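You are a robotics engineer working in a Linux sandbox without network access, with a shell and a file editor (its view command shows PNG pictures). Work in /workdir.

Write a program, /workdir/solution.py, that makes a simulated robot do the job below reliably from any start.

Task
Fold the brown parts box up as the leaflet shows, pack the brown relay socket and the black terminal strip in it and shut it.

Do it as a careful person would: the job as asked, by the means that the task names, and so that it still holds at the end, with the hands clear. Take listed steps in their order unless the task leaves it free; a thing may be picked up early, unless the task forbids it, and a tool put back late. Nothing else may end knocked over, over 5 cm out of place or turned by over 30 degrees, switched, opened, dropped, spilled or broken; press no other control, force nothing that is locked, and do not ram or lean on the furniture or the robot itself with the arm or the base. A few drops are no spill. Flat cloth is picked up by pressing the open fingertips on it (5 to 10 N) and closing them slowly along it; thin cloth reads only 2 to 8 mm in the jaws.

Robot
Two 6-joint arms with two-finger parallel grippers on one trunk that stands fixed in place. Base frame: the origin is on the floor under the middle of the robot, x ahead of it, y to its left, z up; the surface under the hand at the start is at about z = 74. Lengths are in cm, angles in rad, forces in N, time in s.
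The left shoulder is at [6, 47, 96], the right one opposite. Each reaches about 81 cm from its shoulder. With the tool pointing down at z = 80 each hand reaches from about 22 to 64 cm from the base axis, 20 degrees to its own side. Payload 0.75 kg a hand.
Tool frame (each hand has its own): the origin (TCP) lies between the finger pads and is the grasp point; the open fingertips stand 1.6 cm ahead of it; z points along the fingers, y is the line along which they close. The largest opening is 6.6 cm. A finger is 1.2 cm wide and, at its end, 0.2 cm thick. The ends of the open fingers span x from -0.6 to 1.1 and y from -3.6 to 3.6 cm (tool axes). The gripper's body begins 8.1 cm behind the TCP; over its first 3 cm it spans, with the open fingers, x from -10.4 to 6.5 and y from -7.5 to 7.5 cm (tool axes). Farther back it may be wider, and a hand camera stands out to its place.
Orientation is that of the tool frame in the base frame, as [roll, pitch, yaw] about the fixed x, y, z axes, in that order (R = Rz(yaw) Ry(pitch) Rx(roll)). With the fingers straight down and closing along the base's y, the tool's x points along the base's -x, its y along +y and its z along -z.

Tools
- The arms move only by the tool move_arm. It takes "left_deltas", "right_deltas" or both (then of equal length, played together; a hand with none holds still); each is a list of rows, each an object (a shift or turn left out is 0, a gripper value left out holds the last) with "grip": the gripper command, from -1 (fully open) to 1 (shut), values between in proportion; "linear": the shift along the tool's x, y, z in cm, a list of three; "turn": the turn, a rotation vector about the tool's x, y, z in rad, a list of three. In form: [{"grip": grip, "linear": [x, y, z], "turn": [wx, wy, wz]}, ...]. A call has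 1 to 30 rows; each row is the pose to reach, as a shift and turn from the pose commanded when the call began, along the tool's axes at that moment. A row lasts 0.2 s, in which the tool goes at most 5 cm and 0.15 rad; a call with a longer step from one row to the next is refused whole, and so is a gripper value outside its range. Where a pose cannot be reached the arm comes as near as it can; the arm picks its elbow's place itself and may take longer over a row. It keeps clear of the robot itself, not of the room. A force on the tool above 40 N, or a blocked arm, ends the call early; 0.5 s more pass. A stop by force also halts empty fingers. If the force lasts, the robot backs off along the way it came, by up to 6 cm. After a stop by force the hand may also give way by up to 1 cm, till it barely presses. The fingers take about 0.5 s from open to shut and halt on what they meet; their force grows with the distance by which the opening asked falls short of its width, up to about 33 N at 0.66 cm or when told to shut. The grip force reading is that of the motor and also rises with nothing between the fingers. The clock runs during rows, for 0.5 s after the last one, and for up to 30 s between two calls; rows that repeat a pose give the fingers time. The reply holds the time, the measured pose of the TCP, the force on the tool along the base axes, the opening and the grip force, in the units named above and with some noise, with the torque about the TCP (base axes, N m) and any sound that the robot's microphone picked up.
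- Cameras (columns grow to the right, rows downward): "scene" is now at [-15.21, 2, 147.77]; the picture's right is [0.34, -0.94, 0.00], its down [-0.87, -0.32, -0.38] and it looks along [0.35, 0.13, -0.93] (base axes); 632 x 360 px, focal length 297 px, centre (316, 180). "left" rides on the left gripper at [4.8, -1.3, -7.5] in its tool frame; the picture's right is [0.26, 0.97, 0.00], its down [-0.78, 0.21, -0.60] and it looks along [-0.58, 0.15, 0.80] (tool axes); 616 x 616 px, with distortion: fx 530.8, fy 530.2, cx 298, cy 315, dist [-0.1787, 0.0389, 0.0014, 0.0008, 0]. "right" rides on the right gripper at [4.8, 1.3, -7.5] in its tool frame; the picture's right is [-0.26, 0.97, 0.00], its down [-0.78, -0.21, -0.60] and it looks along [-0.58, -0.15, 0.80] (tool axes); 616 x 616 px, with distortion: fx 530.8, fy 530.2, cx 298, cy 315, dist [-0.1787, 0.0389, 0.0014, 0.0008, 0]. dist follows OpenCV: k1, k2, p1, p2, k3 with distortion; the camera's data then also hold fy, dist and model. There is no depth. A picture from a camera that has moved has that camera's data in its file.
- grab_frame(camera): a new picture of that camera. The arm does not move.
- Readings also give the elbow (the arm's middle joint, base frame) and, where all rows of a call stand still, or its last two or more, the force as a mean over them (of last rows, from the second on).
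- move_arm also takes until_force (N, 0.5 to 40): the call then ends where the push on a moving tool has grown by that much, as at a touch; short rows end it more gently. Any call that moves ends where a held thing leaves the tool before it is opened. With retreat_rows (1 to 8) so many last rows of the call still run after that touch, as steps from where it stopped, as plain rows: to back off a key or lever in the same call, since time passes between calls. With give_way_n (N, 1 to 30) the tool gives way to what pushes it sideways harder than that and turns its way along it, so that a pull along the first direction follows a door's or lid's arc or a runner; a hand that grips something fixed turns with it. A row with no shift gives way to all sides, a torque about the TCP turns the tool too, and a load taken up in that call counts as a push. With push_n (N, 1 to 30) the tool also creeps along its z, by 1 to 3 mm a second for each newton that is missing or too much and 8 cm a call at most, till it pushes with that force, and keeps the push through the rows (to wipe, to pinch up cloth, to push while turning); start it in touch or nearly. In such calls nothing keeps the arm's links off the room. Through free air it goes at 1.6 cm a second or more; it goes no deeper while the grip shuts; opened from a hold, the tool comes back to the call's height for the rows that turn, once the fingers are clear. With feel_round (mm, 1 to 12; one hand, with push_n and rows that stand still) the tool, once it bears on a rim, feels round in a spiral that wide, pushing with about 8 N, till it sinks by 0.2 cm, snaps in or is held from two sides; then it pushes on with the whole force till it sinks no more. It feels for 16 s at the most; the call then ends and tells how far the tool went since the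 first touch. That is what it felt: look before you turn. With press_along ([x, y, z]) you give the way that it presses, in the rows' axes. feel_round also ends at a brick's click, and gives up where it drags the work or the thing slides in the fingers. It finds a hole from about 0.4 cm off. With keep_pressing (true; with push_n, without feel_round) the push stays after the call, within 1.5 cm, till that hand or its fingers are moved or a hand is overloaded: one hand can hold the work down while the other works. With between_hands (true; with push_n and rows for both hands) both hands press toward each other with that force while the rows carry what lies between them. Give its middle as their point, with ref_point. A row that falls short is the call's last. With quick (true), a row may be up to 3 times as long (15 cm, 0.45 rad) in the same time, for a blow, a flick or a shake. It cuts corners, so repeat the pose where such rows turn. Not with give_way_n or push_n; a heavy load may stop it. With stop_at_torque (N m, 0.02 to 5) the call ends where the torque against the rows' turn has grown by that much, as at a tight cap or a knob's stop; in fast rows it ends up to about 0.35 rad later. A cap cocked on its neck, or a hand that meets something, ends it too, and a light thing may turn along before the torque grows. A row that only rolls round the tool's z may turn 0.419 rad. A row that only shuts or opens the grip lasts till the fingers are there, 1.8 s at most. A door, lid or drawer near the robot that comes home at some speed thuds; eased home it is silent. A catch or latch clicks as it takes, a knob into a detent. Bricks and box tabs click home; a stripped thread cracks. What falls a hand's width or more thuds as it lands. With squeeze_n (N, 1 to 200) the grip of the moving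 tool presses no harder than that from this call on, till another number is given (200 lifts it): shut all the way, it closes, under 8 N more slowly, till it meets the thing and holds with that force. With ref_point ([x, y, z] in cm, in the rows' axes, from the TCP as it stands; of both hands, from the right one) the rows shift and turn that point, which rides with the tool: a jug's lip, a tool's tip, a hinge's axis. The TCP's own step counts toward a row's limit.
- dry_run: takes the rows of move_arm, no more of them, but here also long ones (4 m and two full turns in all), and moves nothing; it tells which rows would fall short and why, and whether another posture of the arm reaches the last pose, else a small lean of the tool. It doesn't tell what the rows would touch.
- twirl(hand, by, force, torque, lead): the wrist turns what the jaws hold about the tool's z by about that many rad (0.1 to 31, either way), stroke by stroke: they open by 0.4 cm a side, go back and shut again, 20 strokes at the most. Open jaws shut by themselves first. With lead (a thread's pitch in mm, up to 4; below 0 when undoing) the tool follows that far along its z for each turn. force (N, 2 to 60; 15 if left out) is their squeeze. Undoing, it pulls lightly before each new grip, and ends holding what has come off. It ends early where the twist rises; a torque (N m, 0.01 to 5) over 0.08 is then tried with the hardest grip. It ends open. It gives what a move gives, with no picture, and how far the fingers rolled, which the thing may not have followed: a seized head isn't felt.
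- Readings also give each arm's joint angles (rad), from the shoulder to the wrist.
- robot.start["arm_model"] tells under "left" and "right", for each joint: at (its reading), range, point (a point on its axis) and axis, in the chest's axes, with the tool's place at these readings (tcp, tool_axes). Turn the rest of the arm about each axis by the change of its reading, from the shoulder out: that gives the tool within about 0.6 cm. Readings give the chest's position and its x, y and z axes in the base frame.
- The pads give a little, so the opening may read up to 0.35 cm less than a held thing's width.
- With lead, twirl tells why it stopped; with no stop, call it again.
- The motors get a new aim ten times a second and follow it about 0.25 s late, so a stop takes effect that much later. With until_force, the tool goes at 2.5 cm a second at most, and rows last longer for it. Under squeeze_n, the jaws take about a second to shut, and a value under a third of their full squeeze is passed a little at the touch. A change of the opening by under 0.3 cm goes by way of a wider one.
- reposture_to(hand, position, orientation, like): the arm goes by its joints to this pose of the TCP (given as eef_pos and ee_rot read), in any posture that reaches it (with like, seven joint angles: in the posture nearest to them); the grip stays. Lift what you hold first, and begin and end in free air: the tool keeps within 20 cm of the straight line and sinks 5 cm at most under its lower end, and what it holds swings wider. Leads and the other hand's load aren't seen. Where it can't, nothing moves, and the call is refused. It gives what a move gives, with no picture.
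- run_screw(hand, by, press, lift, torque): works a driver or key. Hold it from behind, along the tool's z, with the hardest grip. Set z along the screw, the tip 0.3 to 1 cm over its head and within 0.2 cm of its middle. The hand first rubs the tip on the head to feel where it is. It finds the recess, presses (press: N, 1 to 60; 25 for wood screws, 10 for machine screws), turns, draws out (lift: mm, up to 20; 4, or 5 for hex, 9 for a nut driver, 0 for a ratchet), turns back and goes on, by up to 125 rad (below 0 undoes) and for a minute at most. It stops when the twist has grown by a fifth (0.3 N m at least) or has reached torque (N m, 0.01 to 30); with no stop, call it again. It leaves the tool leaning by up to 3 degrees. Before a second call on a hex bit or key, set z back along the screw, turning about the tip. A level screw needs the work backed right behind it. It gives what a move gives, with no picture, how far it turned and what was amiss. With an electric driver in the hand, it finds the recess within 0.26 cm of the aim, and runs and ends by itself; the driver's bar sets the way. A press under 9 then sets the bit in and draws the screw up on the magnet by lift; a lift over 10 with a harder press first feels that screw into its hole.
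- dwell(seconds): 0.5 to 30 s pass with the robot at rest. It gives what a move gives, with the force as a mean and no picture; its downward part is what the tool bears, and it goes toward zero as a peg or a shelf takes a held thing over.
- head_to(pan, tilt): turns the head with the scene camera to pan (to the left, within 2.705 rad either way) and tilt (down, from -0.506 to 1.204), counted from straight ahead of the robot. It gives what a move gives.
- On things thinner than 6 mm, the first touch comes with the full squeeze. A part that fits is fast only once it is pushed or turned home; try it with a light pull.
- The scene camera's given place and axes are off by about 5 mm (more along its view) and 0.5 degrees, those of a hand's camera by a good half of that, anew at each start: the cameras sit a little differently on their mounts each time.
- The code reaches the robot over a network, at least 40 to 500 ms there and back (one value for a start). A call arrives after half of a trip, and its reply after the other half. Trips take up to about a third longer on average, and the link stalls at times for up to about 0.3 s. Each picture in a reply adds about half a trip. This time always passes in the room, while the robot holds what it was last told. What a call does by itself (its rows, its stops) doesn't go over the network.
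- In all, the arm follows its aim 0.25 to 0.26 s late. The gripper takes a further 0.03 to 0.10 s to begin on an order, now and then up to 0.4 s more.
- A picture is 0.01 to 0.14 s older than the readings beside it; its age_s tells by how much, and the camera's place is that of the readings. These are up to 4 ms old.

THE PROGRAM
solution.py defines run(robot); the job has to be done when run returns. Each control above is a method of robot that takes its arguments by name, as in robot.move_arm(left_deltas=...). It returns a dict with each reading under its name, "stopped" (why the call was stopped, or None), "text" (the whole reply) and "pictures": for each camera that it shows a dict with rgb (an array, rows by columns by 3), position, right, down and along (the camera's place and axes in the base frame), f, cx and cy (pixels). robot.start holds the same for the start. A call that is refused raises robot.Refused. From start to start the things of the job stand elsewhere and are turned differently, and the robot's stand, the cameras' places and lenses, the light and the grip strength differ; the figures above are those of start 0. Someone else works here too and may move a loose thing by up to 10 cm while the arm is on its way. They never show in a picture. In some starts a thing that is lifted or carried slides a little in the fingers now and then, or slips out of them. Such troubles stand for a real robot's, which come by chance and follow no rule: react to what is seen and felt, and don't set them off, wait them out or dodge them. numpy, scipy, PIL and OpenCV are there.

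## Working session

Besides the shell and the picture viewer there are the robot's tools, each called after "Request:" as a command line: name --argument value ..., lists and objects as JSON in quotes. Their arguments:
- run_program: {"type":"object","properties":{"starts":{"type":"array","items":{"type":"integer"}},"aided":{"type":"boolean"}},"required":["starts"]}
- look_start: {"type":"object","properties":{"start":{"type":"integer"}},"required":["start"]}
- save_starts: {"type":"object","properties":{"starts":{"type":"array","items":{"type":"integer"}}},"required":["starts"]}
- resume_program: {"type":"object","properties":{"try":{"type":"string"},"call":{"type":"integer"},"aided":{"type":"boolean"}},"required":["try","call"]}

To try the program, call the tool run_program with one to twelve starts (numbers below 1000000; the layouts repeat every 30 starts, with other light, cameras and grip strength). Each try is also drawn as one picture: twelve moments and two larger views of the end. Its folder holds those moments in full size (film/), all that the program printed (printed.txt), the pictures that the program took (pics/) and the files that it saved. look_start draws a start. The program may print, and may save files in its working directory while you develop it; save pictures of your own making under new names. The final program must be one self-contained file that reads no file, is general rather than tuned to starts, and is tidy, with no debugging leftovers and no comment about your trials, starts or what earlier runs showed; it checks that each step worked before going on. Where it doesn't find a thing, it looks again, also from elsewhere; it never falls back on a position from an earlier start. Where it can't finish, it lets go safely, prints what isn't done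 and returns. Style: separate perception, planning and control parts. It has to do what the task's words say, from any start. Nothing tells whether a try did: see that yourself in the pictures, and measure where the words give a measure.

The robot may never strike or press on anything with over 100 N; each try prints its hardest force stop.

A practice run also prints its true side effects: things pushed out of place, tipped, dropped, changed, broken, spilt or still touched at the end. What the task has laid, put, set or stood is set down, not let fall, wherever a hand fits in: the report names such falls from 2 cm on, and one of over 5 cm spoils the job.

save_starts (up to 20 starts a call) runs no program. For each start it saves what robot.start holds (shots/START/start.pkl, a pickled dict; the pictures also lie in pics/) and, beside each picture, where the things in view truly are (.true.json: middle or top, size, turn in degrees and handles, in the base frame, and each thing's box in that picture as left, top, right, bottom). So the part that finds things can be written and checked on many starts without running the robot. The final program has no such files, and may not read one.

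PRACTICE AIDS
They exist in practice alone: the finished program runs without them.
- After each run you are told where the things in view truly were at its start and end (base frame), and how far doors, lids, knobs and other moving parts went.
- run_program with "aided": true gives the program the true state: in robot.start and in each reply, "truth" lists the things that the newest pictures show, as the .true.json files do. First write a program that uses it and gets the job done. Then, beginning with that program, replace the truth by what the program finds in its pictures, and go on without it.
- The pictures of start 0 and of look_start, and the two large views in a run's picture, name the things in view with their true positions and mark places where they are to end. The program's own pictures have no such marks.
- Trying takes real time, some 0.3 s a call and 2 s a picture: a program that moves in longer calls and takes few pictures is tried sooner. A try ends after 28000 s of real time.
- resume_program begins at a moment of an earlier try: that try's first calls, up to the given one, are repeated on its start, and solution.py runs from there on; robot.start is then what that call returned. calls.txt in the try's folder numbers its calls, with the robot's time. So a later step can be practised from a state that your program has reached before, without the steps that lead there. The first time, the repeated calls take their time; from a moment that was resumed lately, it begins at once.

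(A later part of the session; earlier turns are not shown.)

```bash
cd /workdir; cat src/c_control.py; cat dev/wrap.py; cat dev/mk.py
```

```text
# ======================================================================
# Control
# ======================================================================

class Trouble(Exception):
    """A step did not go as it should."""


class Way:
    """A waypoint: TCP pose, opening, and the force that the fingertips are to exert there."""

    def __init__(self, pos, rot, gap, force=NONE):
        self.pos, self.rot, self.gap, self.force = np.asarray(pos, float), rot, gap, force

    def but(self, shift=NONE, gap=None, force=None):
        return Way(self.pos + shift, self.rot, self.gap if gap is None else gap,
                   self.force if force is None else force)

    def tip(self, toward=None):
        return self.pos + tip_offset(self.rot, self.gap, toward)

    def turned(self, pivot, rot):
        return Way(pivot + rot @ (self.pos - pivot), rot @ self.rot, self.gap, self.force)


def tip_offset(rot, gap, toward=None):
    """From the TCP to the tip of the finger on the side `toward` (None: midway between the tips)."""
    side = 0.0 if toward is None else np.sign(rot[:, 1] @ toward)
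    return rot @ np.array([0.27, side * gap / 2, 1.6])


def tip_at(point, rot, gap, toward=None, force=NONE):
    return Way(point - tip_offset(rot, gap, toward), rot, gap, force)


def distance(a, b):
    """The shift (cm) and the turn (rad) between two waypoints."""
    return np.linalg.norm(b.pos - a.pos), np.linalg.norm(log_rot(a.rot.T @ b.rot))


def between(a, b, count):
    """count even steps from waypoint a to b."""
    spin = log_rot(a.rot.T @ b.rot)
    return [Way(a.pos + t * (b.pos - a.pos), a.rot @ exp_rot(t * spin), a.gap + t * (b.gap - a.gap),
                a.force + t * (b.force - a.force)) for t in np.arange(1, count + 1) / count]


def interpolate(start, ways, step):
    rows = []
    for way in ways:
        shift, spin = distance(start, way)
        need = max(shift / step, spin / 0.125, abs(way.gap - start.gap) / 2.2, np.linalg.norm(way.force - start.force) / 10)
        rows += between(start, way, max(1, math.ceil(need - 1e-6)))
        start = way
    return rows


class Arm:
    """One arm. Its commands lead the wanted pose by the joints' sag and friction and by the wanted force."""

    STIFFNESS = np.array([85, 220, 220, 25, 55, 10]) * 100.0       # N cm / rad
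    SAG = np.array([0, 2.5, 2.3, 10, 7.5, 0]) * 1e-3               # rad per N m of the arm's weight
    FRICTION = np.array([4.5, 4, 9.5, 2.5, 2.5, 6]) * 1e-3         # rad
    LOAD_FRICTION = np.array([0, 1.15, 0, 2, 1.2, 0]) * 1e-3       # rad per N m

    def __init__(self, body, name):
        self.body, self.name = body, name
        self.nominal = self.kin = Kinematics(body.reading['arm_model'][name])
        self.way = Way(NONE, np.eye(3), OPEN)
        self.q, self.command = None, None
        self.lead, self.trim = np.zeros(6), np.zeros(6)

    def read(self, key):
        return self.body.reading[f'{self.name}_{key}']

    def measured_joints(self):
        rot = Rotation.from_euler('xyz', self.read('ee_rot')).as_matrix()
        return self.nominal.inverse(np.array(self.read('eef_pos')), rot, np.array(self.read('joint angles'))[JOINTS])[0]

    def measured(self):
        return Way(*self.kin.forward(self.measured_joints())[:2], self.read('finger_gap'))

    def sync(self):
        """Command the present pose outright, so that the rows that follow have a known origin."""
        self.q = self.measured_joints()
        self.way = self.measured().but(gap=self.way.gap)
        self.lead, self.trim = np.zeros(6), np.zeros(6)
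        pos, rot, _ = self.nominal.forward(self.q - self.SAG * self.kin.weight(self.q))
        self.command = Way(pos, rot, self.way.gap)
        self.body.reading = self.body.robot.reposture_to(
            hand=self.name, position=pos.tolist(), orientation=Rotation.from_matrix(rot).as_euler('xyz').tolist(),
            like=self.read('joint angles'))

    def calibrate(self, offsets):
        self.kin = Kinematics(self.nominal.model, offsets)
        self.way = Way(*self.kin.forward(self.q)[:2], self.way.gap, self.way.force)

    def solve(self, rows):
        """Joint angles along rows, or None if one of them is out of reach."""
        q, path = self.q, []
        for way in rows:
            q, reached = self.kin.inverse(way.pos, way.rot, q)
            if not reached:
                return None
            path.append(q)
        return path

    def dead_band(self, weight):
        return self.FRICTION + self.LOAD_FRICTION * np.abs(weight)

    def aim(self, way, q):
        """The pose to command so that the joints come to q and the fingertips exert the way's force."""
        weight = self.kin.weight(q)
        band = self.dead_band(weight)
        self.lead = np.clip(self.lead + 3 * (q - self.q), -band, band)
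        self.trim = self.trim * np.exp(-np.abs(q - self.q) / 0.15)
        self.way, self.q = way, q
        jac = self.kin.forward(q)[2]
        torque = jac[:3].T @ way.force + jac[3:].T @ np.cross(1.6 * way.rot[:, 2], way.force)
        aim = q + self.lead + self.trim - self.SAG * weight + torque / self.STIFFNESS
        return Way(*self.nominal.forward(np.clip(aim, *self.kin.limits.T))[:2], way.gap)

    def deltas(self, aims):
        pos, rot = self.command.pos, self.command.rot
        self.command = aims[-1]
        return [{'grip': float(np.clip(1 - 2 * aim.gap / OPEN, -1, 1)), 'linear': (rot.T @ (aim.pos - pos)).tolist(),
                 'turn': log_rot(rot.T @ aim.rot).tolist()} for aim in aims]

    def go(self, *ways, step=3.5, rest=0, **options):
        rows = interpolate(self.way, ways, step)
        self.body.play({self: rows + rows[-1:] * rest}, **options)

    def route(self, way):
        """Rows to a far pose, along a straight line in joint space."""
        goal = self.kin.posture(way.pos, way.rot)
        if goal is None:
            raise Trouble(f'the {self.name} hand cannot reach')
        fine = [self.kin.forward(q)[:2] for q in np.linspace(self.q, goal, 21)]
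        pace = max(max(np.linalg.norm(b[0] - a[0]) / 3.8, np.linalg.norm(log_rot(a[1].T @ b[1])) / 0.135)
                   for a, b in zip(fine, fine[1:]))
        count = max(1, math.ceil(20 * max(pace, np.abs(goal - self.q).max() / 20 / 0.25)))
        return [Way(*self.kin.forward(q)[:2], way.gap) for q in np.linspace(self.q, goal, count + 1)[1:]]

    def travel(self, way, *then, step=3.5):
        self.body.play({self: self.route(way) + interpolate(way, then, step)})

    def settle(self, tolerance=0.15):
        """Take out what the joints' friction has left of the way."""
        for _ in range(3):
            if np.linalg.norm(self.measured().pos - self.way.pos) < tolerance:
                return
            miss = self.q - self.measured_joints()
            miss[np.abs(miss) < 0.001] = 0
            edge = 0.8 * self.dead_band(self.kin.weight(self.q)) * np.sign(miss)
            stuck = (edge - self.lead) * miss > 0
            self.trim += np.where(stuck, 0.5, 1) * miss
            self.lead = np.where(stuck, edge, self.lead)
            self.go(self.way)

    def press(self, way, force, **options):
        """Come down on what lies at way and bear on it with that force."""
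        self.go(way.but(force=-force * UP), step=0.5, rest=1, **options)
        height = self.measured().pos[2] - way.pos[2]
        if abs(height) > 0.15:
            self.go(self.way.but(shift=height * UP))
        return height


class Body:
    """The robot with both arms; plays rows and keeps the last readings."""

    def __init__(self, robot):
        self.robot, self.reading = robot, robot.start
        self.left, self.right = Arm(self, 'left'), Arm(self, 'right')
        self.left.sync()
        self.right.sync()

    def play(self, rows, **options):
        count = max(len(r) for r in rows.values())
        rows = {arm: r + r[-1:] * (count - len(r)) for arm, r in rows.items()}
        joints = {arm: arm.solve(r) for arm, r in rows.items()}
        for arm in rows:
            if joints[arm] is None:
                raise Trouble(f'the {arm.name} hand cannot reach')
        aims, source = {arm: [arm.command] for arm in rows}, []
        for k in range(count):
            goal = {arm: arm.aim(rows[arm][k], joints[arm][k]) for arm in rows}
            steps = np.array([distance(aims[arm][-1], goal[arm]) for arm in rows]) / (4.9, 0.147)
            parts = max(1, math.ceil(steps.max()))
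            source += [k] * parts
            for arm in rows:
                aims[arm] += between(aims[arm][-1], goal[arm], parts)
        for k in range(0, len(source), 30):
            deltas = {f'{arm.name}_deltas': arm.deltas(aims[arm][k + 1:k + 31]) for arm in rows}
            self.reading = self.robot.move_arm(**deltas, **options)
            stopped, text = self.reading['stopped'], self.reading['text']
            if stopped or 'out of reach' in text:
                idle = {arm: arm.way for arm in (self.left, self.right) if arm not in rows}
                self.left.sync()
                self.right.sync()
                for arm, way in idle.items():
                    arm.go(way)
                if stopped and 'left the tool' in stopped:
                    done = source[min(len(source) - 1, k + int(re.search(r'row (\d+)', text).group(1)))]
                    return self.play({arm: interpolate(arm.way, r[done:], 3.8) for arm, r in rows.items()}, **options)
                raise Trouble(f'a move ended early: {stopped or "out of reach"}')

    def both(self, left, right, step=3.5, **options):
        self.play({self.left: interpolate(self.left.way, left, step),
                   self.right: interpolate(self.right.way, right, step)}, **options)

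    def wait(self, seconds):
        self.reading = self.robot.dwell(seconds=seconds)


# ---------------- development harness (not part of the final program) ----------------
import pickle, base64, json, time as _time
np.set_printoptions(precision=2, suppress=True, linewidth=200)
FAKE = False
RESUME = None
TN = {'right side': ('side', 1), 'left side': ('side', -1), 'right front ear': ('ear', 1, 1), 'left front ear': ('ear', -1, 1),
      'right back ear': ('ear', 1, -1), 'left back ear': ('ear', -1, -1), 'front wall': 'front', 'wall top': 'top', 'inner wall': 'inner',
      'back wall': 'back', 'lid': 'lid', 'right lid wing': ('wing', 1), 'left lid wing': ('wing', -1), 'lid flap': 'flap'}
def short(k):
    return k[:2] if isinstance(k, str) else k[0][0] + 'NF'[k[1] < 0] + ('fb'[k[2] < 0] if len(k) > 2 else '')
class Spy:
    def __init__(s, robot):
        s.r = robot; s.start = robot.start; s.n = 0; s.T = {}; s.k = 0; s.Refused = robot.Refused; s.t = 0; s.take(robot.start); s.fresh = {}
    def take(s, r):
        t = r.get('truth'); t = t['things'] if isinstance(t, dict) else t or []
        s.fresh = {x['name']: x for x in t}; s.T.update(s.fresh)
    def __getattr__(s, name):
        f = getattr(s.r, name)
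        def call(**kw):
            r = f(**kw); s.n += 1; s.t = r.get('t', s.t)
            if name == 'grab_frame': s.take(r)
            else:
                s.last = r
                extra = [l for l in r['text'].split('\n') if l and not l.startswith(('t:', 'left_', 'right_', 'chest', 'head', 'truth')) and 'joints allow' not in l]
                extra = [l for l in extra if 'stops so far' not in l or 'stopped' in l]
                if extra and name in ('move_arm', 'reposture_to'): print(f'  >>[{s.n}]', ' | '.join(extra)[:250])
            return r
        return call
    def true_box(s, old=None):
        t = s.T['brown parts box']; b = Box(t['centre'][0], t['centre'][1], t['yaw'] - 90, old.folds if old else None)
        b.heading = wrap(b.heading)
        for n, x in s.fresh.items():
            if n[16:] in TN: b.folds[TN[n[16:]]] = x['now']
        return b
    def snap(s, cam, tag, old=None):
        r = s.grab_frame(camera=cam); s.k += 1
        if FAKE: return old
        pickle.dump({'pic': r['pictures'][cam], 'truth': list(s.fresh.values()), 'tag': tag, 'cam': cam, 'all': s.T,
                     'read': {k: v for k, v in s.last.items() if k not in ('pictures', 'truth')}}, open(f'p{s.k:03d}.pkl', 'wb'))
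        b = s.true_box(old); seen = {TN.get(n[16:]) for n in s.fresh}; t = s.T['brown parts box']
        print(f'#{s.k} t{s.t:.0f} {tag}: ({b.x:.1f},{b.y:.1f},{b.heading:.0f}' + (f',tilt{t["tilt"]}' if t['tilt'] else '') + ')',
              ' '.join(f'{short(k)}={v:.0f}' for k, v in b.folds.items() if abs(v) > 1.5 and k in seen))
        return b
def rep(arm, tag=''):
    m = arm.measured()
    print(f"  {tag} {arm.name[0]} e{m.pos - arm.way.pos} r{np.degrees(log_rot(m.rot @ arm.way.rot.T)).round(1)} F{arm.read('wrist_force')} g{m.gap}")
def save_state(job, stage):
    spy = job.body.robot; job.body.robot = None; rd = job.body.reading
    job.body.reading = {k: v for k, v in rd.items() if k not in ('pictures', 'truth')}
    st = dump_state(job)
    job.body.robot = spy; job.body.reading = rd
    if not FAKE: pickle.dump((st, stage, spy.n, spy.T, spy.k), open(f'state_{stage}.pkl', 'wb'))
    print(f'== {stage} call {spy.n} t{spy.t:.0f}')
def dump_state(job):
    import io
    class P(pickle.Pickler):
        def reducer_override(s, o):
            if isinstance(o, type) and globals().get(o.__name__) is o and o.__module__ == Box.__module__: return eval, (o.__name__,)
            return NotImplemented
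    f = io.BytesIO(); P(f).dump(job); return f.getvalue()
def load_state(robot):
    import io
    class U(pickle.Unpickler):
        def find_class(s, m, n):
            return (lambda name: globals()[name]) if n == 'eval' else super().find_class(m, n)
    st, stage, n, T, k = pickle.loads(base64.b64decode(RESUME))
    job = U(io.BytesIO(st)).load(); spy = Spy(robot); spy.T = T; spy.k = k; spy.n = n; spy.last = job.body.reading; job.body.robot = spy
    return job, stage
# build solution.py: mk.py file... [resume=RUN:stage]
import sys,glob,base64,pickle
fs=[a for a in sys.argv[1:] if '=' not in a]; s=''.join(open(f).read() for f in fs)
for a in sys.argv[1:]:
    if a.startswith('resume='):
        run,stage=a[7:].split(':'); d=glob.glob(f'/workdir/runs/{run}*')[0]; raw=open(f'{d}/state_{stage}.pkl','rb').read()
        s+=f'\nRESUME={base64.b64encode(raw)!r}\n'; print('resume',d.split('/')[-1],'call',pickle.loads(raw)[2])
open('/workdir/solution.py','w').write(s)
```

```bash
cd /workdir; cat dev/x1.py
```

```text
class Job:
    def __init__(s, robot):
        s.body = Body(robot); s.box = robot.true_box(); s.y = -19.0
        if not FAKE:
            s.body.right.calibrate(np.radians([0.05,-0.63,1.25,1.79,-2.65,0.97])); s.body.left.calibrate(np.radians([0.99,0.07,0.02,-1.12,-1.82,2.11]))
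    def see(s, tag, cam='scene'):
        s.box = s.body.robot.snap(cam, tag, s.box)
    def hold_way(s, u, w, x, lean, gap):
        return tip_at(s.box.at(u, w, CARD + 0.3 * abs(sin(lean))), leaned(upright(x), x, lean), gap)
    def hold(s, arm, way, force=15):
        arm.travel(way.but(8 * UP), way.but(0.8 * UP)); arm.settle(0.3); arm.press(way, force)
    def lift(s, arm, by=9):
        arm.go(arm.way.but(0.6 * UP, force=NONE), arm.way.but(by * UP, force=NONE))
    def drag(s, arm, x, y, heading):
        b = s.box; goal = b.placed(x, y, heading); way = arm.way
        spun = way.turned(way.tip(), goal.rot @ b.rot.T)
        end = way.turned(b.origin, goal.rot @ b.rot.T).but(goal.origin - b.origin)
        pull = way.force + 0.5 * abs(way.force[2]) * unit(end.pos - spun.pos)
        arm.go(spun, spun.but(force=pull), end.but(force=pull), end.but(force=pull), end, step=1.5)
        s.box = goal; rep(arm, 'drag')
    def move(s, x, y, heading, u=-5):
        R = s.body.right
        s.hold(R, s.hold_way(u, 0, -s.box.U, 0, OPEN), 9); s.drag(R, x, y, heading); s.lift(R); s.see('moved')
    def park(s, u=15):
        s.body.left.travel(s.hold_way(u, 0, s.box.U, 40, 4.5).but(8 * UP))
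    def pick(s, arm, crease, out, length, rot, angle=36, gap=OPEN):
        rot = leaned(rot, out, 2.1); axis = np.cross(out, UP)
        down = tip_at(crease + (length + 0.4) * out, rot, gap, out)
        arm.travel(down.but(8 * UP), down.but(0.8 * UP)); arm.settle(); h = arm.press(down.but(0.1 * UP), 15); rep(arm, f'down {h:.2f}')
        arm.go(arm.way.but(gap=length - 0.65), squeeze_n=12); rep(arm, 'squeeze')
        pivot = arm.measured().tip(-out); way = arm.way.but(force=-19 * UP)
        arm.go(*[way.turned(pivot, turn(axis, a)) for a in (0, 0.4, 0.8, 1.2, 1.6, 2, 2.5, 3, 3.7, 4.5, 6, 8, 11)], step=1); rep(arm, f'start {arm.read("finger_force")}')
        arm.go(*[way.turned(pivot, turn(axis, a)) for a in np.linspace(15, angle, 6)], step=1); rep(arm, f'up {arm.read("finger_force")}'); s.see('picked', arm.name)
        arm.go(arm.way.but(0.4 * UP, force=NONE), arm.way.but(0.4 * UP, OPEN, NONE), squeeze_n=200, rest=1)
    def side(s, side, dwell):
        L, R = s.body.left, s.body.right; b = s.box; out = side * b.W; u0 = -4.0
        s.pick(R, b.at(u0, side * 9.15, 0), out, 5.53, upright(-b.U))
        rot = leaned(leaned(upright(-b.U), -b.U, 30), out, 4)
        def at(r, z, force=NONE): return tip_at(b.at(u0, side * (9.15 + r), z), rot, OPEN, out, force)
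        def edge(a, depth): return at(5.55 * cos(a), max(0, 5.55 * sin(a) - depth), 3 * (-sin(a) * out + cos(a) * UP) - 2 * out)
        R.go(R.way.but(3 * UP)); R.travel(at(6.7, 5)); s.box.folds['side', side] = 16; s.see('again', 'right'); b = s.box
        s.hold(L, s.hold_way(5.5, -0.5 - 1.5 * side, turn(UP, 15) @ b.U, 40, 4.5), 20); L.go(L.way.but(force=L.way.force + 3 * out)); R.go(at(6.5, 0.45), step=1.5); R.settle(0.2)
        def face(a, r=4.6):
            across = -sin(a) * out + cos(a) * UP
            return at(r * cos(a) + 0.15 * sin(a), r * sin(a) + 0.15 - 0.15 * cos(a), 3 * across)
        R.go(at(5.4, 0.4), *[edge(a, 1.1) for a in range(20, 80, 8)], *[face(a) for a in range(85, 136, 10)], step=1.0); R.settle(0.2)
        for k in range(8):
            d = R.measured().tip(out) - b.at(u0, side * 9.15, 0.15); r = math.hypot(d @ out, d[2]); angle = math.degrees(math.atan2(d[2], d @ out)) + 2
            print(f'{angle:.0f} r{r:.1f}', R.read('wrist_force'), end=' ')
            if angle > 153: break
            R.go(face(min(158, angle + 5)).but(force=-(13 + k) * (cos(28) * UP + sin(28) * out)), rest=5)
        rep(R, f'flat'); s.see('flat', 'right')
        if dwell: s.body.wait(dwell)
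        R.go(*[face(a).but(force=NONE) for a in range(140, 89, -15)], at(3, 5), at(3.5, 8))
        s.box.folds['side', side] = 88; s.see('side', 'right')
    def on_panel(s, box, panel, u, w, along, flip, gap):
        rot, shift = box.frames()[panel]; z = rot @ unit([along[0], along[1], 0]); y = flip * rot[:, 2]
        return tip_at(rot @ np.array([u, w, 0]) + shift, np.column_stack([np.cross(y, z), y, z]), gap)
    def carry(s, x, y, heading, side=FAR, u=0):
        R = s.body.right; b = s.box; goal = b.placed(x, y, heading)
        def at(box, gap): return s.on_panel(box.folded({('side', side): 93}), ('side', side), u, side * 12.4, (0, -side), -side, gap)
        if at(b, 0).rot[:, 0] @ b.U > 0: raise Trouble('flip')
        R.travel(at(b, 3).but(7 * UP), at(b, 3)); R.settle(0.25); R.go(at(b, 0)); rep(R, 'grip')
        R.go(at(goal, 0), step=2); R.settle(0.2); R.go(at(goal, 3), at(goal, 3).but(7 * UP)); s.box = goal; s.see('carried')
    def ear(s, side, end, dwell, top=157):
        arm = s.body.right; name = ('ear', side, end); lean = 24 if (side, end) == (NEAR, FRONT) else 0; b = s.box
        def at(a, gap, bias=0):
            way = s.on_panel(b.folded({('side', side): 91, name: a}), name, end * 11.6, side * 12.7, (end * sin(lean), -side * cos(lean)), -end, gap)
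            return way.but(-bias * side * b.W)
        a0 = b.folds[name]; start = at(a0, 3); g = 0.33
        arm.travel(start.but(7 * UP), start); arm.settle(0.25); arm.go(at(a0, g))
        arm.go(*[at(a, g, np.interp(a, (60, 110), (0.2, 0.6))) for a in np.linspace(a0, top, 29)[1:]]); rep(arm, 'round'); s.see('round', arm.name)
        if dwell: s.body.wait(dwell)
        last = at(90, 1.6).but(-0.65 * end * b.U * -1)
        arm.go(at(top - 10, 1.0, 0.6), *[at(a, 1.6, 0.4) for a in np.linspace(top - 17, 100, 6)], last, last, last.but(gap=3), last.but(6 * UP, 3))
        s.box.folds[name] = 88; s.see('ear', arm.name)

    def front_tip(s, a, b, r, w):
        return s.box.folded({'front': a, 'top': b / 2, 'inner': b / 2}).point('inner', 13.8 + r, w, -CARD / 2)

    def a_place(s):
        L, R = s.body.left, s.body.right
        s.body.robot.head_to(pan=0, tilt=0.9)
        L.travel(Way([30, 25, 98], upright([0, 1, 0]), 4.5)); s.move(34.5, s.y, 90)
    def b_far(s):
        s.park(); s.side(FAR, 8)
    def c_near(s):
        s.lift(s.body.left); s.park(); s.carry(40, s.y, 90); s.side(NEAR, 8)
    def d_ears(s):
        L, R = s.body.left, s.body.right
        s.lift(L); s.hold(L, s.hold_way(17.5, 0, s.box.U, 42, OPEN))
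        s.ear(NEAR, BACK, 2); s.ear(NEAR, FRONT, 6)
        s.lift(L, 4); s.carry(35, s.y, 90); s.hold(L, s.hold_way(17.5, 0, s.box.U, 42, OPEN))
        s.ear(FAR, BACK, 2); s.ear(FAR, FRONT, 6)
    def e_front(s):
        L, R = s.body.left, s.body.right
        s.lift(L); s.park(28); s.carry(30, s.y, 90); b = s.box
        s.pick(R, b.at(13.8, 0, 0), b.U, 5.45, upright(b.W), 46, 6.3); R.go(R.way.but(1 * b.U), R.way.but(6 * UP + 1 * b.U)); s.see('inner')
    def f_raise(s):
        L, R = s.body.left, s.body.right; b = s.box
        s.hold(R, s.hold_way(-4.5, 0, b.U, -28, 0.8), 12)
        rot = leaned(upright(b.W), b.U, 28); w = 1.5
        def at(p, force=NONE): return tip_at(p, rot, 0, None, force)
        start = at(b.at(20.5, w, 0.5))
        L.travel(start.but(8 * UP), start); L.settle(0.2)
        L.go(at(b.at(18.8, w, 0.5)), *[at(s.front_tip(a, 14 + 0.5 * a, 4.2, w)) for a in range(10, 51, 10)], step=1); rep(L, 'half'); s.see('half')
        L.go(at(s.front_tip(60, 38, 3.6, w)), at(s.front_tip(72, 36, 2.6, w)), at(s.front_tip(82, 34, 1.8, w)), at(s.front_tip(90, 34, 1.3, w)), step=1); rep(L, 'up'); s.see('up')
        for t, f in ((30, 3), (45, 5), (60, 6)):
            p = b.folded({'front': 92, 'top': t, 'inner': 20}).point('inner', 15.1, w, -CARD / 2)
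            L.go(at(p, f * unit(-b.U * cos(t) - UP * sin(t))), step=1, rest=1); rep(L, f't{t}'); s.see(f't{t}')
        s.body.wait(4); L.go(L.way.but(3 * UP + 2 * b.U, force=NONE), L.way.but(7 * UP + 12 * b.U, force=NONE))
        s.box.folds.update(front=45, top=18, inner=18); s.see('raised')
        s.drag(R, 30, s.y + 9, b.heading); s.see('shift')
    def g_roll(s):
        L, R = s.body.left, s.body.right; s.see('start'); b = s.box; w = 1.0
        def at(a, t, i, lean, gap=None, force=NONE, r=4.2):
            p = b.folded({'front': a, 'top': t, 'inner': i}).point('inner', 13.8 + r, w, -CARD / 2)
            if gap is None: gap = min(6.5, 8.0 - (p - b.origin) @ b.U)
            return tip_at(p + (0.2 * b.U if a + t + i < 170 else 0), leaned(upright(b.W), b.U, lean), gap, -b.U, force)
        f = s.box.folds; start = at(f['front'], f['top'], f['inner'], 30, 0).but(1.5 * b.U)
        L.travel(start.but(5 * UP + 2 * b.U), start); L.settle(0.2)
        L.go(at(60, 19, 19, 30, 0), at(75, 22, 22, 28, 0), at(86, 27, 27, 20, 1), at(86, 30, 38, 12, 2.5), at(87, 30, 52, 4, 3.6), at(87, 30, 60, 0, 3.7), step=1); rep(L, 'flat'); s.see('flat')
        for t, f in ((45, 12), (65, 17), (85, 17)):
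            L.go(at(87, t, 93 - t, 0, 3.7, -f * UP), step=1, rest=1); rep(L, f't{t}'); s.see(f't{t}')
        s.body.wait(2)
        L.go(at(88, 55, 37, -3, 3.7), at(88, 50, 42, -6, 5.6), step=1); rep(L, 'off'); s.see('off')
        for c in (105, 120, 135, 150, 165):
            L.go(at(89, c / 2, c / 2, -4 if c < 110 else 0), step=1); rep(L, f'{c}'); s.see(f'{c}')
        L.go(at(90, 90, 90, 0), step=1, rest=1); rep(L, '180'); s.see('180')
        L.go(L.way.but(gap=0), rest=2); rep(L, 'pinch'); s.see('pinch')
        L.go(L.way.but(gap=3.5), L.way.but(11 * UP, gap=3.5)); s.see('done'); s.see('done', 'left')


def run(robot):
    global JOB
    stages = [k for k in sorted(vars(Job)) if k[1] == '_' and k[0] != '_']
    if RESUME:
        JOB, first = load_state(robot); stages = stages[stages.index(first):]
    else:
        JOB = Job(Spy(robot))
    for k in stages:
        save_state(JOB, k)
        if k[0] > LAST: break
        getattr(JOB, k)()
    else: save_state(JOB, 'end')
LAST = 'f'
```

```bash
cd /workdir; cat dev/show.py; cat dev/dry.py; tail -40 runs/036_start24/printed.txt; ls tmp | head -50
```

```text
import sys,glob,pickle,numpy as np,cv2
d=sorted(glob.glob('/workdir/runs/*'))[-1] if sys.argv[1]=='-' else glob.glob(f'/workdir/runs/{sys.argv[1]}*')[0]
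fs=sorted(glob.glob(d+'/p[0-9]*.pkl'))
if len(sys.argv)>2:
    ids=[]
    for a in sys.argv[2:]:
        ids+=list(range(int(a.split('-')[0]),int(a.split('-')[-1])+1))
    fs=[f for f in fs if int(f[-7:-4]) in ids]
S=400; ims=[]
sys.path.insert(0,'/workdir/dev'); from vis import project
for f in fs:
    D=pickle.load(open(f,'rb')); im=D['pic']['rgb']
    if D['cam']=='scene':
        t=[x for x in D['truth'] or [] if x['name'].startswith('brown parts box') and 'centre' in x]
        c=np.array(D['centre']) if 'centre' in D else np.mean([x['centre'] for x in t],0) if t else np.array([38,-10,74])
        u,v=project(D['pic'],c+[0,0,5]).astype(int); u=int(np.clip(u,90,632-90)); v=int(np.clip(v,90,270))
        im=cv2.resize(im[v-90:v+90,u-90:u+90],(S,S),interpolation=cv2.INTER_CUBIC)
    else: im=cv2.resize(np.rot90(im,2).copy(),(S,S),interpolation=cv2.INTER_AREA)
    im=(255*(im/255.)**0.8).astype(np.uint8).copy()
    cv2.putText(im,f"{int(f[-7:-4])} {D['cam'][0]} {D['tag']}",(4,18),0,0.6,(255,0,0),2); ims.append(im)
n=min(4,len(ims))
while len(ims)%n: ims.append(ims[0]*0)
cv2.imwrite('/workdir/tmp/s.png',np.vstack([np.hstack(ims[i:i+n]) for i in range(0,len(ims),n)])[...,::-1])
# offline stand-in: arm follows exactly; catches crashes, unreachable poses, near collisions
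import sys,pickle,json,numpy as np,os,io,contextlib
src=open('/workdir/solution.py').read(); G={'__name__':'sol'}; exec(src,G); G['RESUME']=None
from scipy.spatial.transform import Rotation as Rot
G['Arm'].STIFFNESS=G['Arm'].STIFFNESS*1e6; G['Arm'].FRICTION=G['Arm'].SAG=G['Arm'].LOAD_FRICTION=np.zeros(6)
n=sys.argv[1]; os.makedirs('/workdir/tmp/dry',exist_ok=True); os.chdir('/workdir/tmp/dry')
BOX={'rail':((-2,2),(-7.5,7.5),(-10.5,-7.8)),'motor':((-2.6,2.6),(-3.4,3.4),(-23,-10.5)),'cam':((4,6.5),(0.1,2.5),(-9.4,-7)),'stalk':((2,5),(0,1.8),(-10.2,-8.8)),'d405':((-11,-7),(-2.5,2.5),(-14,-9.4)),'brk':((-7,-2.5),(-1.5,1.5),(-14.5,-12))}
def grid(b): return np.stack(np.meshgrid(*[np.linspace(a,c,max(2,int((c-a)/1.5)+1)) for a,c in b]),-1).reshape(-1,3)
PTS={k:grid(b) for k,b in BOX.items()}; NAMES=np.concatenate([[k]*len(v) for k,v in PTS.items()]); ALL=np.vstack(list(PTS.values()))
def fing(g):
    return np.array([[x,s*y,1.6-d] for d in np.arange(0,9.5,1.0) for s in(1,-1) for x in(-.15-.41*min(d,7),.7+.26*min(d,7)) for y in(g/2+.07*d,g/2+.2+.43*min(d,6))])
def sdf(P,b):
    b=np.array(b); d=np.abs(P-b.mean(1))-(b[:,1]-b[:,0])/2; return np.linalg.norm(np.maximum(d,0),axis=1)+np.minimum(d.max(1),0)
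FOOT=float(os.environ.get('FOOT',52))
class Fake:
    class Refused(Exception): pass
    def __init__(s):
        s.start=pickle.load(open(f'/workdir/shots/{n}/start.pkl','rb'))
        T={t['name']:t for c in('scene','right','left') for t in json.load(open(f'/workdir/shots/{n}/pics/000_{c}.true.json'))['things']}
        s.start['truth']=list(T.values()); s.cur=dict(s.start); s.K={h:G['Kinematics'](s.start['arm_model'][h]) for h in('left','right')}; s.calls=0
        s.st={h:(np.array(s.cur[h+'_eef_pos']),Rot.from_euler('xyz',s.cur[h+'_ee_rot']).as_matrix(),6.6,np.array(s.cur[h+'_joint angles'])[G['JOINTS']]) for h in s.K}
    def check(s,hs):
        out={}
        def note(k,d,names):
            i=d.argmin(); k=k+':'+names[i]
            if d[i]<out.get(k,9): out[k]=d[i]
        W={}
        for h,(p,R,g,q) in s.st.items():
            F=fing(g); J=s.K[h].chain(q)[3]; arm=np.linspace(J[3]+(J[3]-J[4])*1.5,J[4],12)
            W[h]=(np.vstack([np.vstack([ALL*[1,1 if h=='right' else -1,1],F])@R.T+p,arm]),np.r_[NAMES,['finger']*len(F),['arm']*12],np.r_[np.zeros(len(ALL)+len(F)),np.full(12,3.5)])
        for h in hs:
            P,N,r=W[h]; o='left' if h=='right' else 'right'; p,R,g,q=s.st[o]; Q=(P-p)@R*[1,1 if o=='right' else -1,1]; nf=N!='finger'
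            for k,b in BOX.items(): note(f'{h[0]}~{k}',sdf(Q,b)-r,N)
            note(f'{h[0]}~fing',np.linalg.norm(P[:,None]-W[o][0][W[o][1]=='finger'],axis=2).min(1)-r,N)
            note(f'{h[0]}~arm',np.linalg.norm(P[:,None]-W[o][0][W[o][1]=='arm'],axis=2).min(1)-r-3.5,N)
            note(h[0]+'~plat',sdf(P,((-50,17.5),(-70,70),(78,84)))-r,N); note(h[0]+'~table',(P[:,2]-74-r)[nf],N[nf])
            note(h[0]+'~leaf',np.where(P[:,2]<102,(FOOT+(P[:,2]-74)*19.3/26.5-P[:,0])*.81,9)-r,N)
            job=G.get('JOB')
            if job and job.box:
                for k,(rot,sh) in job.box.frames().items():
                    if abs(rot[2,2])>0.999 and sh[2]<74.3: continue
                    O=np.array(G['PANELS'][k][3]); b=((O[:,0].min(),O[:,0].max()),(O[:,1].min(),O[:,1].max()),(-.15,.15))
                    note(f'{h[0]}~{G["short"](k)}',(sdf((P-sh)@rot,b)-r)[nf],N[nf])
        return out
    def move_arm(s,**kw):
        s.cur=dict(s.cur,text='',stopped=None); s.calls+=1; hs=[h for h in s.K if h+'_deltas' in kw]; S0=dict(s.st); worst={}
        for i in range(len(kw[hs[0]+'_deltas'])):
            for h in hs:
                r=kw[h+'_deltas'][i]; p0,R0=S0[h][:2]; pp,RR,_,q=s.st[h]
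                p=p0+R0@r['linear'];R=R0@G['exp_rot'](r['turn']); q,ok=s.K[h].inverse(p,R,q)
                assert i<30 and np.linalg.norm(p-pp)<=5 and np.linalg.norm(G['log_rot'](RR.T@R))<=0.15,('step',np.linalg.norm(p-pp))
                s.st[h]=(p,R,(1-r['grip'])*3.3,q)
            for k,v in s.check(hs).items(): worst[k]=min(v,worst.get(k,9))
        for h in hs:
            p,R,g,q=s.st[h]; s.cur[h+'_eef_pos']=list(p);s.cur[h+'_ee_rot']=list(Rot.from_matrix(R).as_euler('xyz'));s.cur[h+'_joint angles']=list(np.insert(q,2,0)); s.cur[h+'_finger_gap']=round(g,2)
        bad=sorted([(v,k) for k,v in worst.items() if v<float(os.environ.get('TOL',1.5))])[:4]
        if bad:
            f=sys._getframe(); names=[]
            while f:
                if f.f_globals is G and f.f_code.co_name not in('call','play','go','run','<lambda>'): names.append(f'{f.f_code.co_name}')
                f=f.f_back
            print('!!',s.calls,'<'.join(names[:2]),' '.join(f'{k}={v:.1f}' for v,k in bad))
        s.cur['t']=round(s.cur['t']+0.2*(i+1)+0.65,1); return s.cur
    def grab_frame(s,camera): return dict(s.start,t=s.cur['t'])
    def reposture_to(s,**k): return dict(s.cur,text='')
    def head_to(s,**k): return dict(s.cur,text='')
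    def dwell(s,seconds): s.cur=dict(s.cur,t=s.cur['t']+seconds); return s.cur
f=Fake(); G['FAKE']=True
o=io.StringIO()
try:
    with contextlib.redirect_stdout(o): G['run'](f)
    end=f"dry ok t {f.cur['t']} calls {f.calls}"
except Exception:
    import traceback; end=''.join(l for l in traceback.format_exc().splitlines(True) if 'File' in l or not l.startswith(' '))[-600:]
print('\n'.join(l for l in o.getvalue().split('\n') if l.startswith(('!!','==')) or len(sys.argv)>2)); print(end)
== d_ears call 65 t123
  round r e[ 0.    0.08 -0.11] r[ 0.1 -0.  -0.2] F[3.4, 2.7, -3.3] g0.41
#11 t144 round: (41.1,-18.8,90) sN=90 eNf=-38 eNb=151 sF=93 eFf=-40 eFb=-35
#12 t151 ear: (41.1,-18.8,90) sN=88 eNf=-38 eNb=85 sF=93 eFf=-40 eFb=-35
  >>[81] stopped in row 5 (right hand): the held thing left the tool; the commanded pose is now the measured one
  round r e[0.22 0.12 0.06] r[ 0.  -0.1  0.1] F[-2.2, -1.5, 4.3] g0.41
#13 t168 round: (41.1,-18.8,90) sN=92 eNf=150 eNb=85 sF=93 eFf=-40 eFb=-35
#14 t180 ear: (41.1,-18.8,90) sN=85 eNf=88 eNb=84 sF=93 eFf=-40 eFb=-35
  grip r e[0.06 0.27 0.21] r[ 0.1 -0.3  0.5] F[4.4, 2.8, -0.7] g0.17
#15 t192 carried: (35.0,-18.7,90) sN=85 eNf=88 eNb=84 sF=92 eFf=-40 eFb=-35
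  round r e[-0.07  0.07 -0.03] r[-0.   0.2 -0.1] F[-4.3, -2.3, 1.0] g0.44
#16 t206 round: (34.8,-18.9,89) sN=85 eNf=88 eNb=84 sF=90 eFf=-40 eFb=152
#17 t214 ear: (34.8,-18.9,89) sN=85 eNf=88 eNb=84 sF=88 eFf=-40 eFb=86
  round r e[ 0.1  -0.07  0.1 ] r[-0.2  0.1 -0.4] F[-4.1, -4.2, 1.9] g0.38
#18 t227 round: (34.3,-19.0,87) sN=85 eNf=88 eNb=84 sF=90 eFf=155 eFb=86
#19 t238 ear: (34.3,-19.0,87) sN=85 eNf=88 eNb=84 sF=88 eFf=92 eFb=86
== e_front call 116 t238
  grip r e[-0.18  0.2   0.2 ] r[ 0.2 -0.   0.5] F[2.0, 1.0, 0.0] g0.19
#20 t253 carried: (30.0,-18.7,90) sN=85 eNf=88 eNb=84 sF=92 eFf=92 eFb=86
  down 0.11 r e[-0.15 -0.2   0.11] r[-0.3  0.3  0.1] F[-0.6, -3.2, 25.7] g6.29
  squeeze r e[-0.14 -0.18  0.11] r[-0.3  0.4  0.1] F[-3.0, -6.5, 23.8] g6.1
  start 10.2 r e[-0.17 -0.26  0.04] r[-0.6 -0.1  0.1] F[1.2, 4.2, 16.3] g6.09
  up 0.0 r e[-0.25 -0.35 -0.56] r[-1.5 -1.   1.2] F[2.1, 4.7, 17.0] g4.56
#21 t272 picked: (30.0,-19.0,90) in=6 sN=85 eNf=88 eNb=84 sF=92 eFf=92 eFb=85
#22 t275 inner: (30.0,-19.6,90) to=5 in=6 sN=85 eNf=88 eNb=84 sF=92 eFf=92 eFb=85
== f_raise call 140 t275
  half l e[ 0.3   0.27 -0.15] r[0.5 0.  0.1] F[-2.4, 7.8, 1.0] g0.0
#23 t291 half: (30.1,-19.5,90) fr=44 to=26 in=23 sN=85 eNf=88 eNb=84 sF=92 eFf=92
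  up l e[0.4  0.1  0.45] r[-0.2 -0.2  0.2] F[-2.4, 7.7, 2.5] g0.0
#24 t293 up: (30.2,-19.5,90) fr=87 to=18 in=15 sN=85 eNb=84 sF=92 eFf=92
  t30 l e[ 0.5  -0.05  0.28] r[-0.4 -0.   0.6] F[-2.1, 11.1, 4.9] g0.0
#25 t294 t30: (30.2,-19.5,90) fr=91 to=27 in=20 sN=85 eNb=84 sF=92 eFf=92
  t45 l e[ 0.49 -0.17  0.18] r[-0.4 -0.1  0.4] F[0.0, 9.8, 6.4] g0.0
#26 t295 t45: (30.2,-19.5,90) fr=91 to=40 in=22 sN=85 eNb=84 sF=92 eFf=94
  t60 l e[ 0.5  -0.24  0.07] r[-0.4 -0.1  0.4] F[-2.2, 7.3, 6.6] g0.0
#27 t297 t60: (30.2,-19.5,90) fr=91 to=56 in=22 sN=85 eNb=84 sF=92 eFf=94
#28 t303 raised: (30.2,-19.5,90) fr=51 to=31 in=10 sN=85 eNf=88 eNb=84 sF=92 eFf=92
  drag r e[0.4  0.04 0.13] r[ 0.  -0.3 -0.5] F[-1.8, -2.7, 19.0] g0.86
#29 t306 shift: (30.5,-9.9,88) fr=48 to=30 in=10 sN=85 eNb=84 sF=92 eFf=91
== g_roll call 161 t306
cal.pkl
dry
m0.png
m1.png
m2.png
s.png
```

View /workdir/start0/pics/000_scene.png

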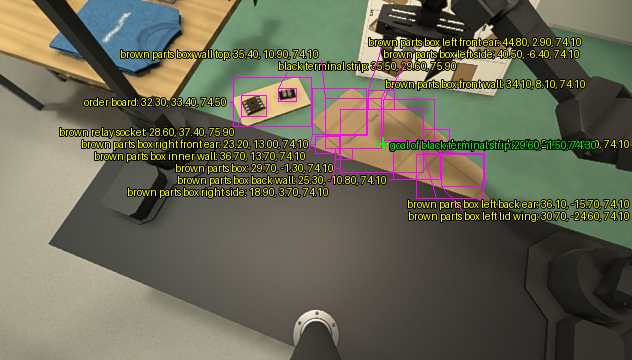

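```bash
cd /workdir; sed -i "s/^LAST = 'f'/LAST = 'g'/" dev/x1.py; python3 dev/mk.py src/a_base.py src/c_control.py dev/wrap.py dev/x1.py resume=036:g_roll
```

```text
resume 036_start24 call 161
```

Request:
resume_program --try "036_start24" --call 161 --aided true

```text
start 24: the program ran to its end; ended at 332 s after 30 calls; force stops 0; side effects: lot box is still touched; picture: runs/037_start24/film.png
truly, at the start (base frame, cm): brown parts box middle [39.2, -4.7, 74.1], turned -178.0 degrees; brown relay socket middle [46.5, 21.1, 75.9], turned 173.0 degrees; brown parts box inside top [39.2, -4.9, 74.3], turned -178.0 degrees; black terminal strip middle [49.0, 31.2, 75.9], turned -112.0 degrees; brown parts box inner wall middle [38.6, 11.8, 74.1], turned to -0.0 degrees (shut 90.0, open 0.0); brown parts box wall top middle [38.7, 8.8, 74.1], turned to -0.0 degrees (shut 90.0, open 0.0); order board middle [47.7, 26.5, 74.5], turned 168.0 degrees; brown parts box front wall middle [38.9, 5.7, 74.1], turned to -0.0 degrees (shut 90.0, open 0.0); brown parts box right side middle [27.3, -5.1, 74.1], turned to -0.0 degrees (shut 90.0, open 0.0); brown parts box back wall middle [39.6, -15.1, 74.1], turned to -0.0 degrees (shut 90.0, open 0.0); brown parts box right front ear middle [27.0, 5.1, 74.1], turned to -0.0 degrees (shut 90.0, open 0.0); brown parts box right back ear middle [27.7, -15.4, 74.1], turned to 0.0 degrees (shut 90.0, open 0.0); brown parts box left front ear middle [50.8, 6.0, 74.1], turned to -0.0 degrees (shut 90.0, open 0.0); brown parts box left side middle [51.2, -4.3, 74.1], turned to -0.0 degrees (shut 90.0, open 0.0); brown parts box left back ear middle [51.5, -14.5, 74.1], turned to 0.0 degrees (shut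 90.0, open 0.0); brown parts box lid middle [40.0, -25.0, 74.1], turned to 0.0 degrees (shut 90.0, open 0.0)
truly, at the end (base frame, cm): brown parts box middle [30.0, -9.0, 74.1], turned 180.0 degrees; brown relay socket middle [46.5, 21.1, 75.9], turned 173.0 degrees; brown parts box inside top [30.0, -9.2, 74.3], turned 180.0 degrees; brown parts box back wall middle [30.0, -19.4, 74.1], turned to 0.1 degrees (shut 90.0, open 0.0); brown parts box left back ear middle [36.2, -16.7, 76.8], turned to 82.9 degrees (shut 90.0, open 0.0); brown parts box right back ear middle [23.8, -16.6, 76.9], turned to 83.8 degrees (shut 90.0, open 0.0); brown parts box inner wall middle [30.0, 0.5, 81.4], turned to 13.3 degrees (shut 90.0, open 0.0); brown parts box wall top middle [30.0, 2.0, 78.8], turned to 56.2 degrees (shut 90.0, open 0.0); brown parts box left side middle [39.1, -9.0, 76.9], turned to 91.4 degrees (shut 90.0, open 0.0); brown parts box right side middle [20.9, -9.0, 76.9], turned to 90.6 degrees (shut 90.0, open 0.0); brown parts box front wall middle [30.0, 0.4, 76.3], turned to 51.8 degrees (shut 90.0, open 0.0); brown parts box right front ear middle [23.8, -1.6, 76.9], turned to 87.8 degrees (shut 90.0, open 0.0); brown parts box left front ear middle [36.2, -1.6, 76.8], turned to 89.5 degrees (shut 90.0, open 0.0); brown parts box lid middle [30.0, -29.3, 74.2], turned to -0.1 degrees (shut 90.0, open 0.0); brown parts box lid flap middle [30.0, -38.8, 74.2], turned to 0.0 degrees (shut 90.0, open 0.0); order board middle [47.7, 26.5, 74.5], turned 168.0 degrees
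truly, parts that move: brown parts box inner wall turns from 90 (shut) to 0 (open) degrees: -0 at the start, -0.1 to 27.6 on the way, 13.3 at the end; brown parts box wall top turns from 90 (shut) to 0 (open) degrees: -0 at the start, -0.2 to 98.8 on the way, 56.2 at the end; brown parts box front wall turns from 90 (shut) to 0 (open) degrees: -0 at the start, -3.3 to 90.7 on the way, 51.8 at the end; brown parts box right side turns from 90 (shut) to 0 (open) degrees: -0 at the start, -0 to 158.4 on the way, 90.6 at the end; brown parts box back wall turns from 90 (shut) to 0 (open) degrees: -0 at the start, -1.2 to 0.4 on the way, 0.1 at the end; brown parts box right front ear turns from 90 (shut) to 0 (open) degrees: -0 at the start, -70.1 to 148.5 on the way, 87.8 at the end; brown parts box right back ear turns from 90 (shut) to 0 (open) degrees: 0 at the start, -65.5 to 151.7 on the way, 83.8 at the end; brown parts box left front ear turns from 90 (shut) to 0 (open) degrees: -0 at the start, -71.1 to 158.6 on the way, 89.5 at the end
== g_roll call 161 t0
#30 t0 start: (30.2,-9.7,90) fr=48 to=28 in=12 sN=86 eNb=84 sF=92 eFf=93 eFb=83
  flat l e[ 0.19 -0.22  0.46] r[-0.7 -0.1  0.3] F[-3.1, 5.7, 3.0] g3.64
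#31 t312 flat: (30.2,-9.7,90) fr=83 to=59 in=25 sN=86 eNb=84 sF=92 eFf=93 eFb=83
  t45 l e[ 0.17  0.16 -0.61] r[0.6 0.  0.2] F[-0.6, 2.3, 11.2] g3.61
#32 t313 t45: (30.2,-9.7,90) fr=78 to=85 in=22 sN=89 eNb=84 sF=92 eFf=93 eFb=83
  t65 l e[ 0.17  0.27 -0.52] r[ 0.9 -0.   0.3] F[-0.4, 5.9, 19.3] g3.67
#33 t315 t65: (30.2,-9.7,90) fr=78 to=88 in=20 sN=90 eNb=84 sF=92 eFf=93 eFb=83
  t85 l e[ 0.18  0.3  -0.31] r[1.  0.  0.5] F[-0.7, 4.3, 20.6] g3.69
#34 t316 t85: (30.2,-9.7,90) fr=79 to=88 in=19 sN=90 eNb=84 sF=92 eFf=93 eFb=83
  off l e[0.13 0.01 0.09] r[-0.  -0.3  0.3] F[-2.8, 8.4, 1.1] g5.53
#35 t320 off: (30.2,-9.7,90) fr=79 to=78 in=18 sN=90 eNb=84 sF=91 eFf=93 eFb=83
  105 l e[0.1  0.05 0.19] r[-0.1 -0.2  0.3] F[3.4, -6.9, 3.0] g4.95
#36 t322 105: (30.2,-9.7,90) fr=79 to=87 in=18 sN=90 eNb=84 sF=91 eFf=93 eFb=83
  120 l e[ 0.09 -0.55  1.79] r[-1.8 -0.8 -0. ] F[1.5, -4.5, 9.6] g4.54
#37 t323 120: (30.2,-9.7,90) fr=86 to=80 in=13 sN=90 eNb=84 sF=91 eFf=93 eFb=83
  135 l e[ 0.07 -0.96  2.73] r[-2.9 -0.9 -0.1] F[0.5, -3.9, 16.4] g3.93
#38 t324 135: (30.2,-9.7,90) fr=90 to=83 in=12 sN=90 eNb=84 sF=91 eFf=93 eFb=83
  150 l e[ 0.1  -1.06  3.38] r[-2.6 -0.8 -0.2] F[-2.3, 1.6, 20.2] g3.21
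#39 t325 150: (30.2,-9.7,90) fr=91 to=94 in=12 sN=90 eNb=84 sF=91 eFf=95 eFb=83
  165 l e[ 0.12 -1.19  3.91] r[-3.3 -1.4 -0.4] F[-1.5, 0.1, 21.9] g2.24
#40 t327 165: (30.2,-9.7,90) fr=91 to=94 in=12 sN=90 eNb=84 sF=91 eFf=98 eFb=83
  180 l e[ 0.18 -1.48  4.09] r[-4.1 -1.7 -0.3] F[-0.2, -1.4, 21.2] g1.18
#41 t328 180: (30.2,-9.7,90) fr=91 to=96 in=15 sN=90 eNb=84 sF=91 eFf=96 eFb=83
  pinch l e[ 0.23 -1.3   3.53] r[-3.7 -1.4 -0.2] F[-0.8, 1.7, 16.4] g0.0
#42 t329 pinch: (30.2,-9.7,90) fr=90 to=99 in=27 sN=90 eNb=84 sF=91 eFf=93 eFb=83
#43 t332 done: (30.0,-9.0,90) fr=52 to=56 in=13 sN=91 eNb=84 sF=91 eFf=90 eFb=83
#44 t332 done: (30.0,-9.0,90) fr=52 to=56 in=13 sN=91 eNf=88 eNb=84 sF=91 eFf=90 eFb=83
== end call 191 t332
```

```bash
cd /workdir; python3 dev/show.py - 30 31 33 36 37 39 41 43
```

```text
(no output)
```

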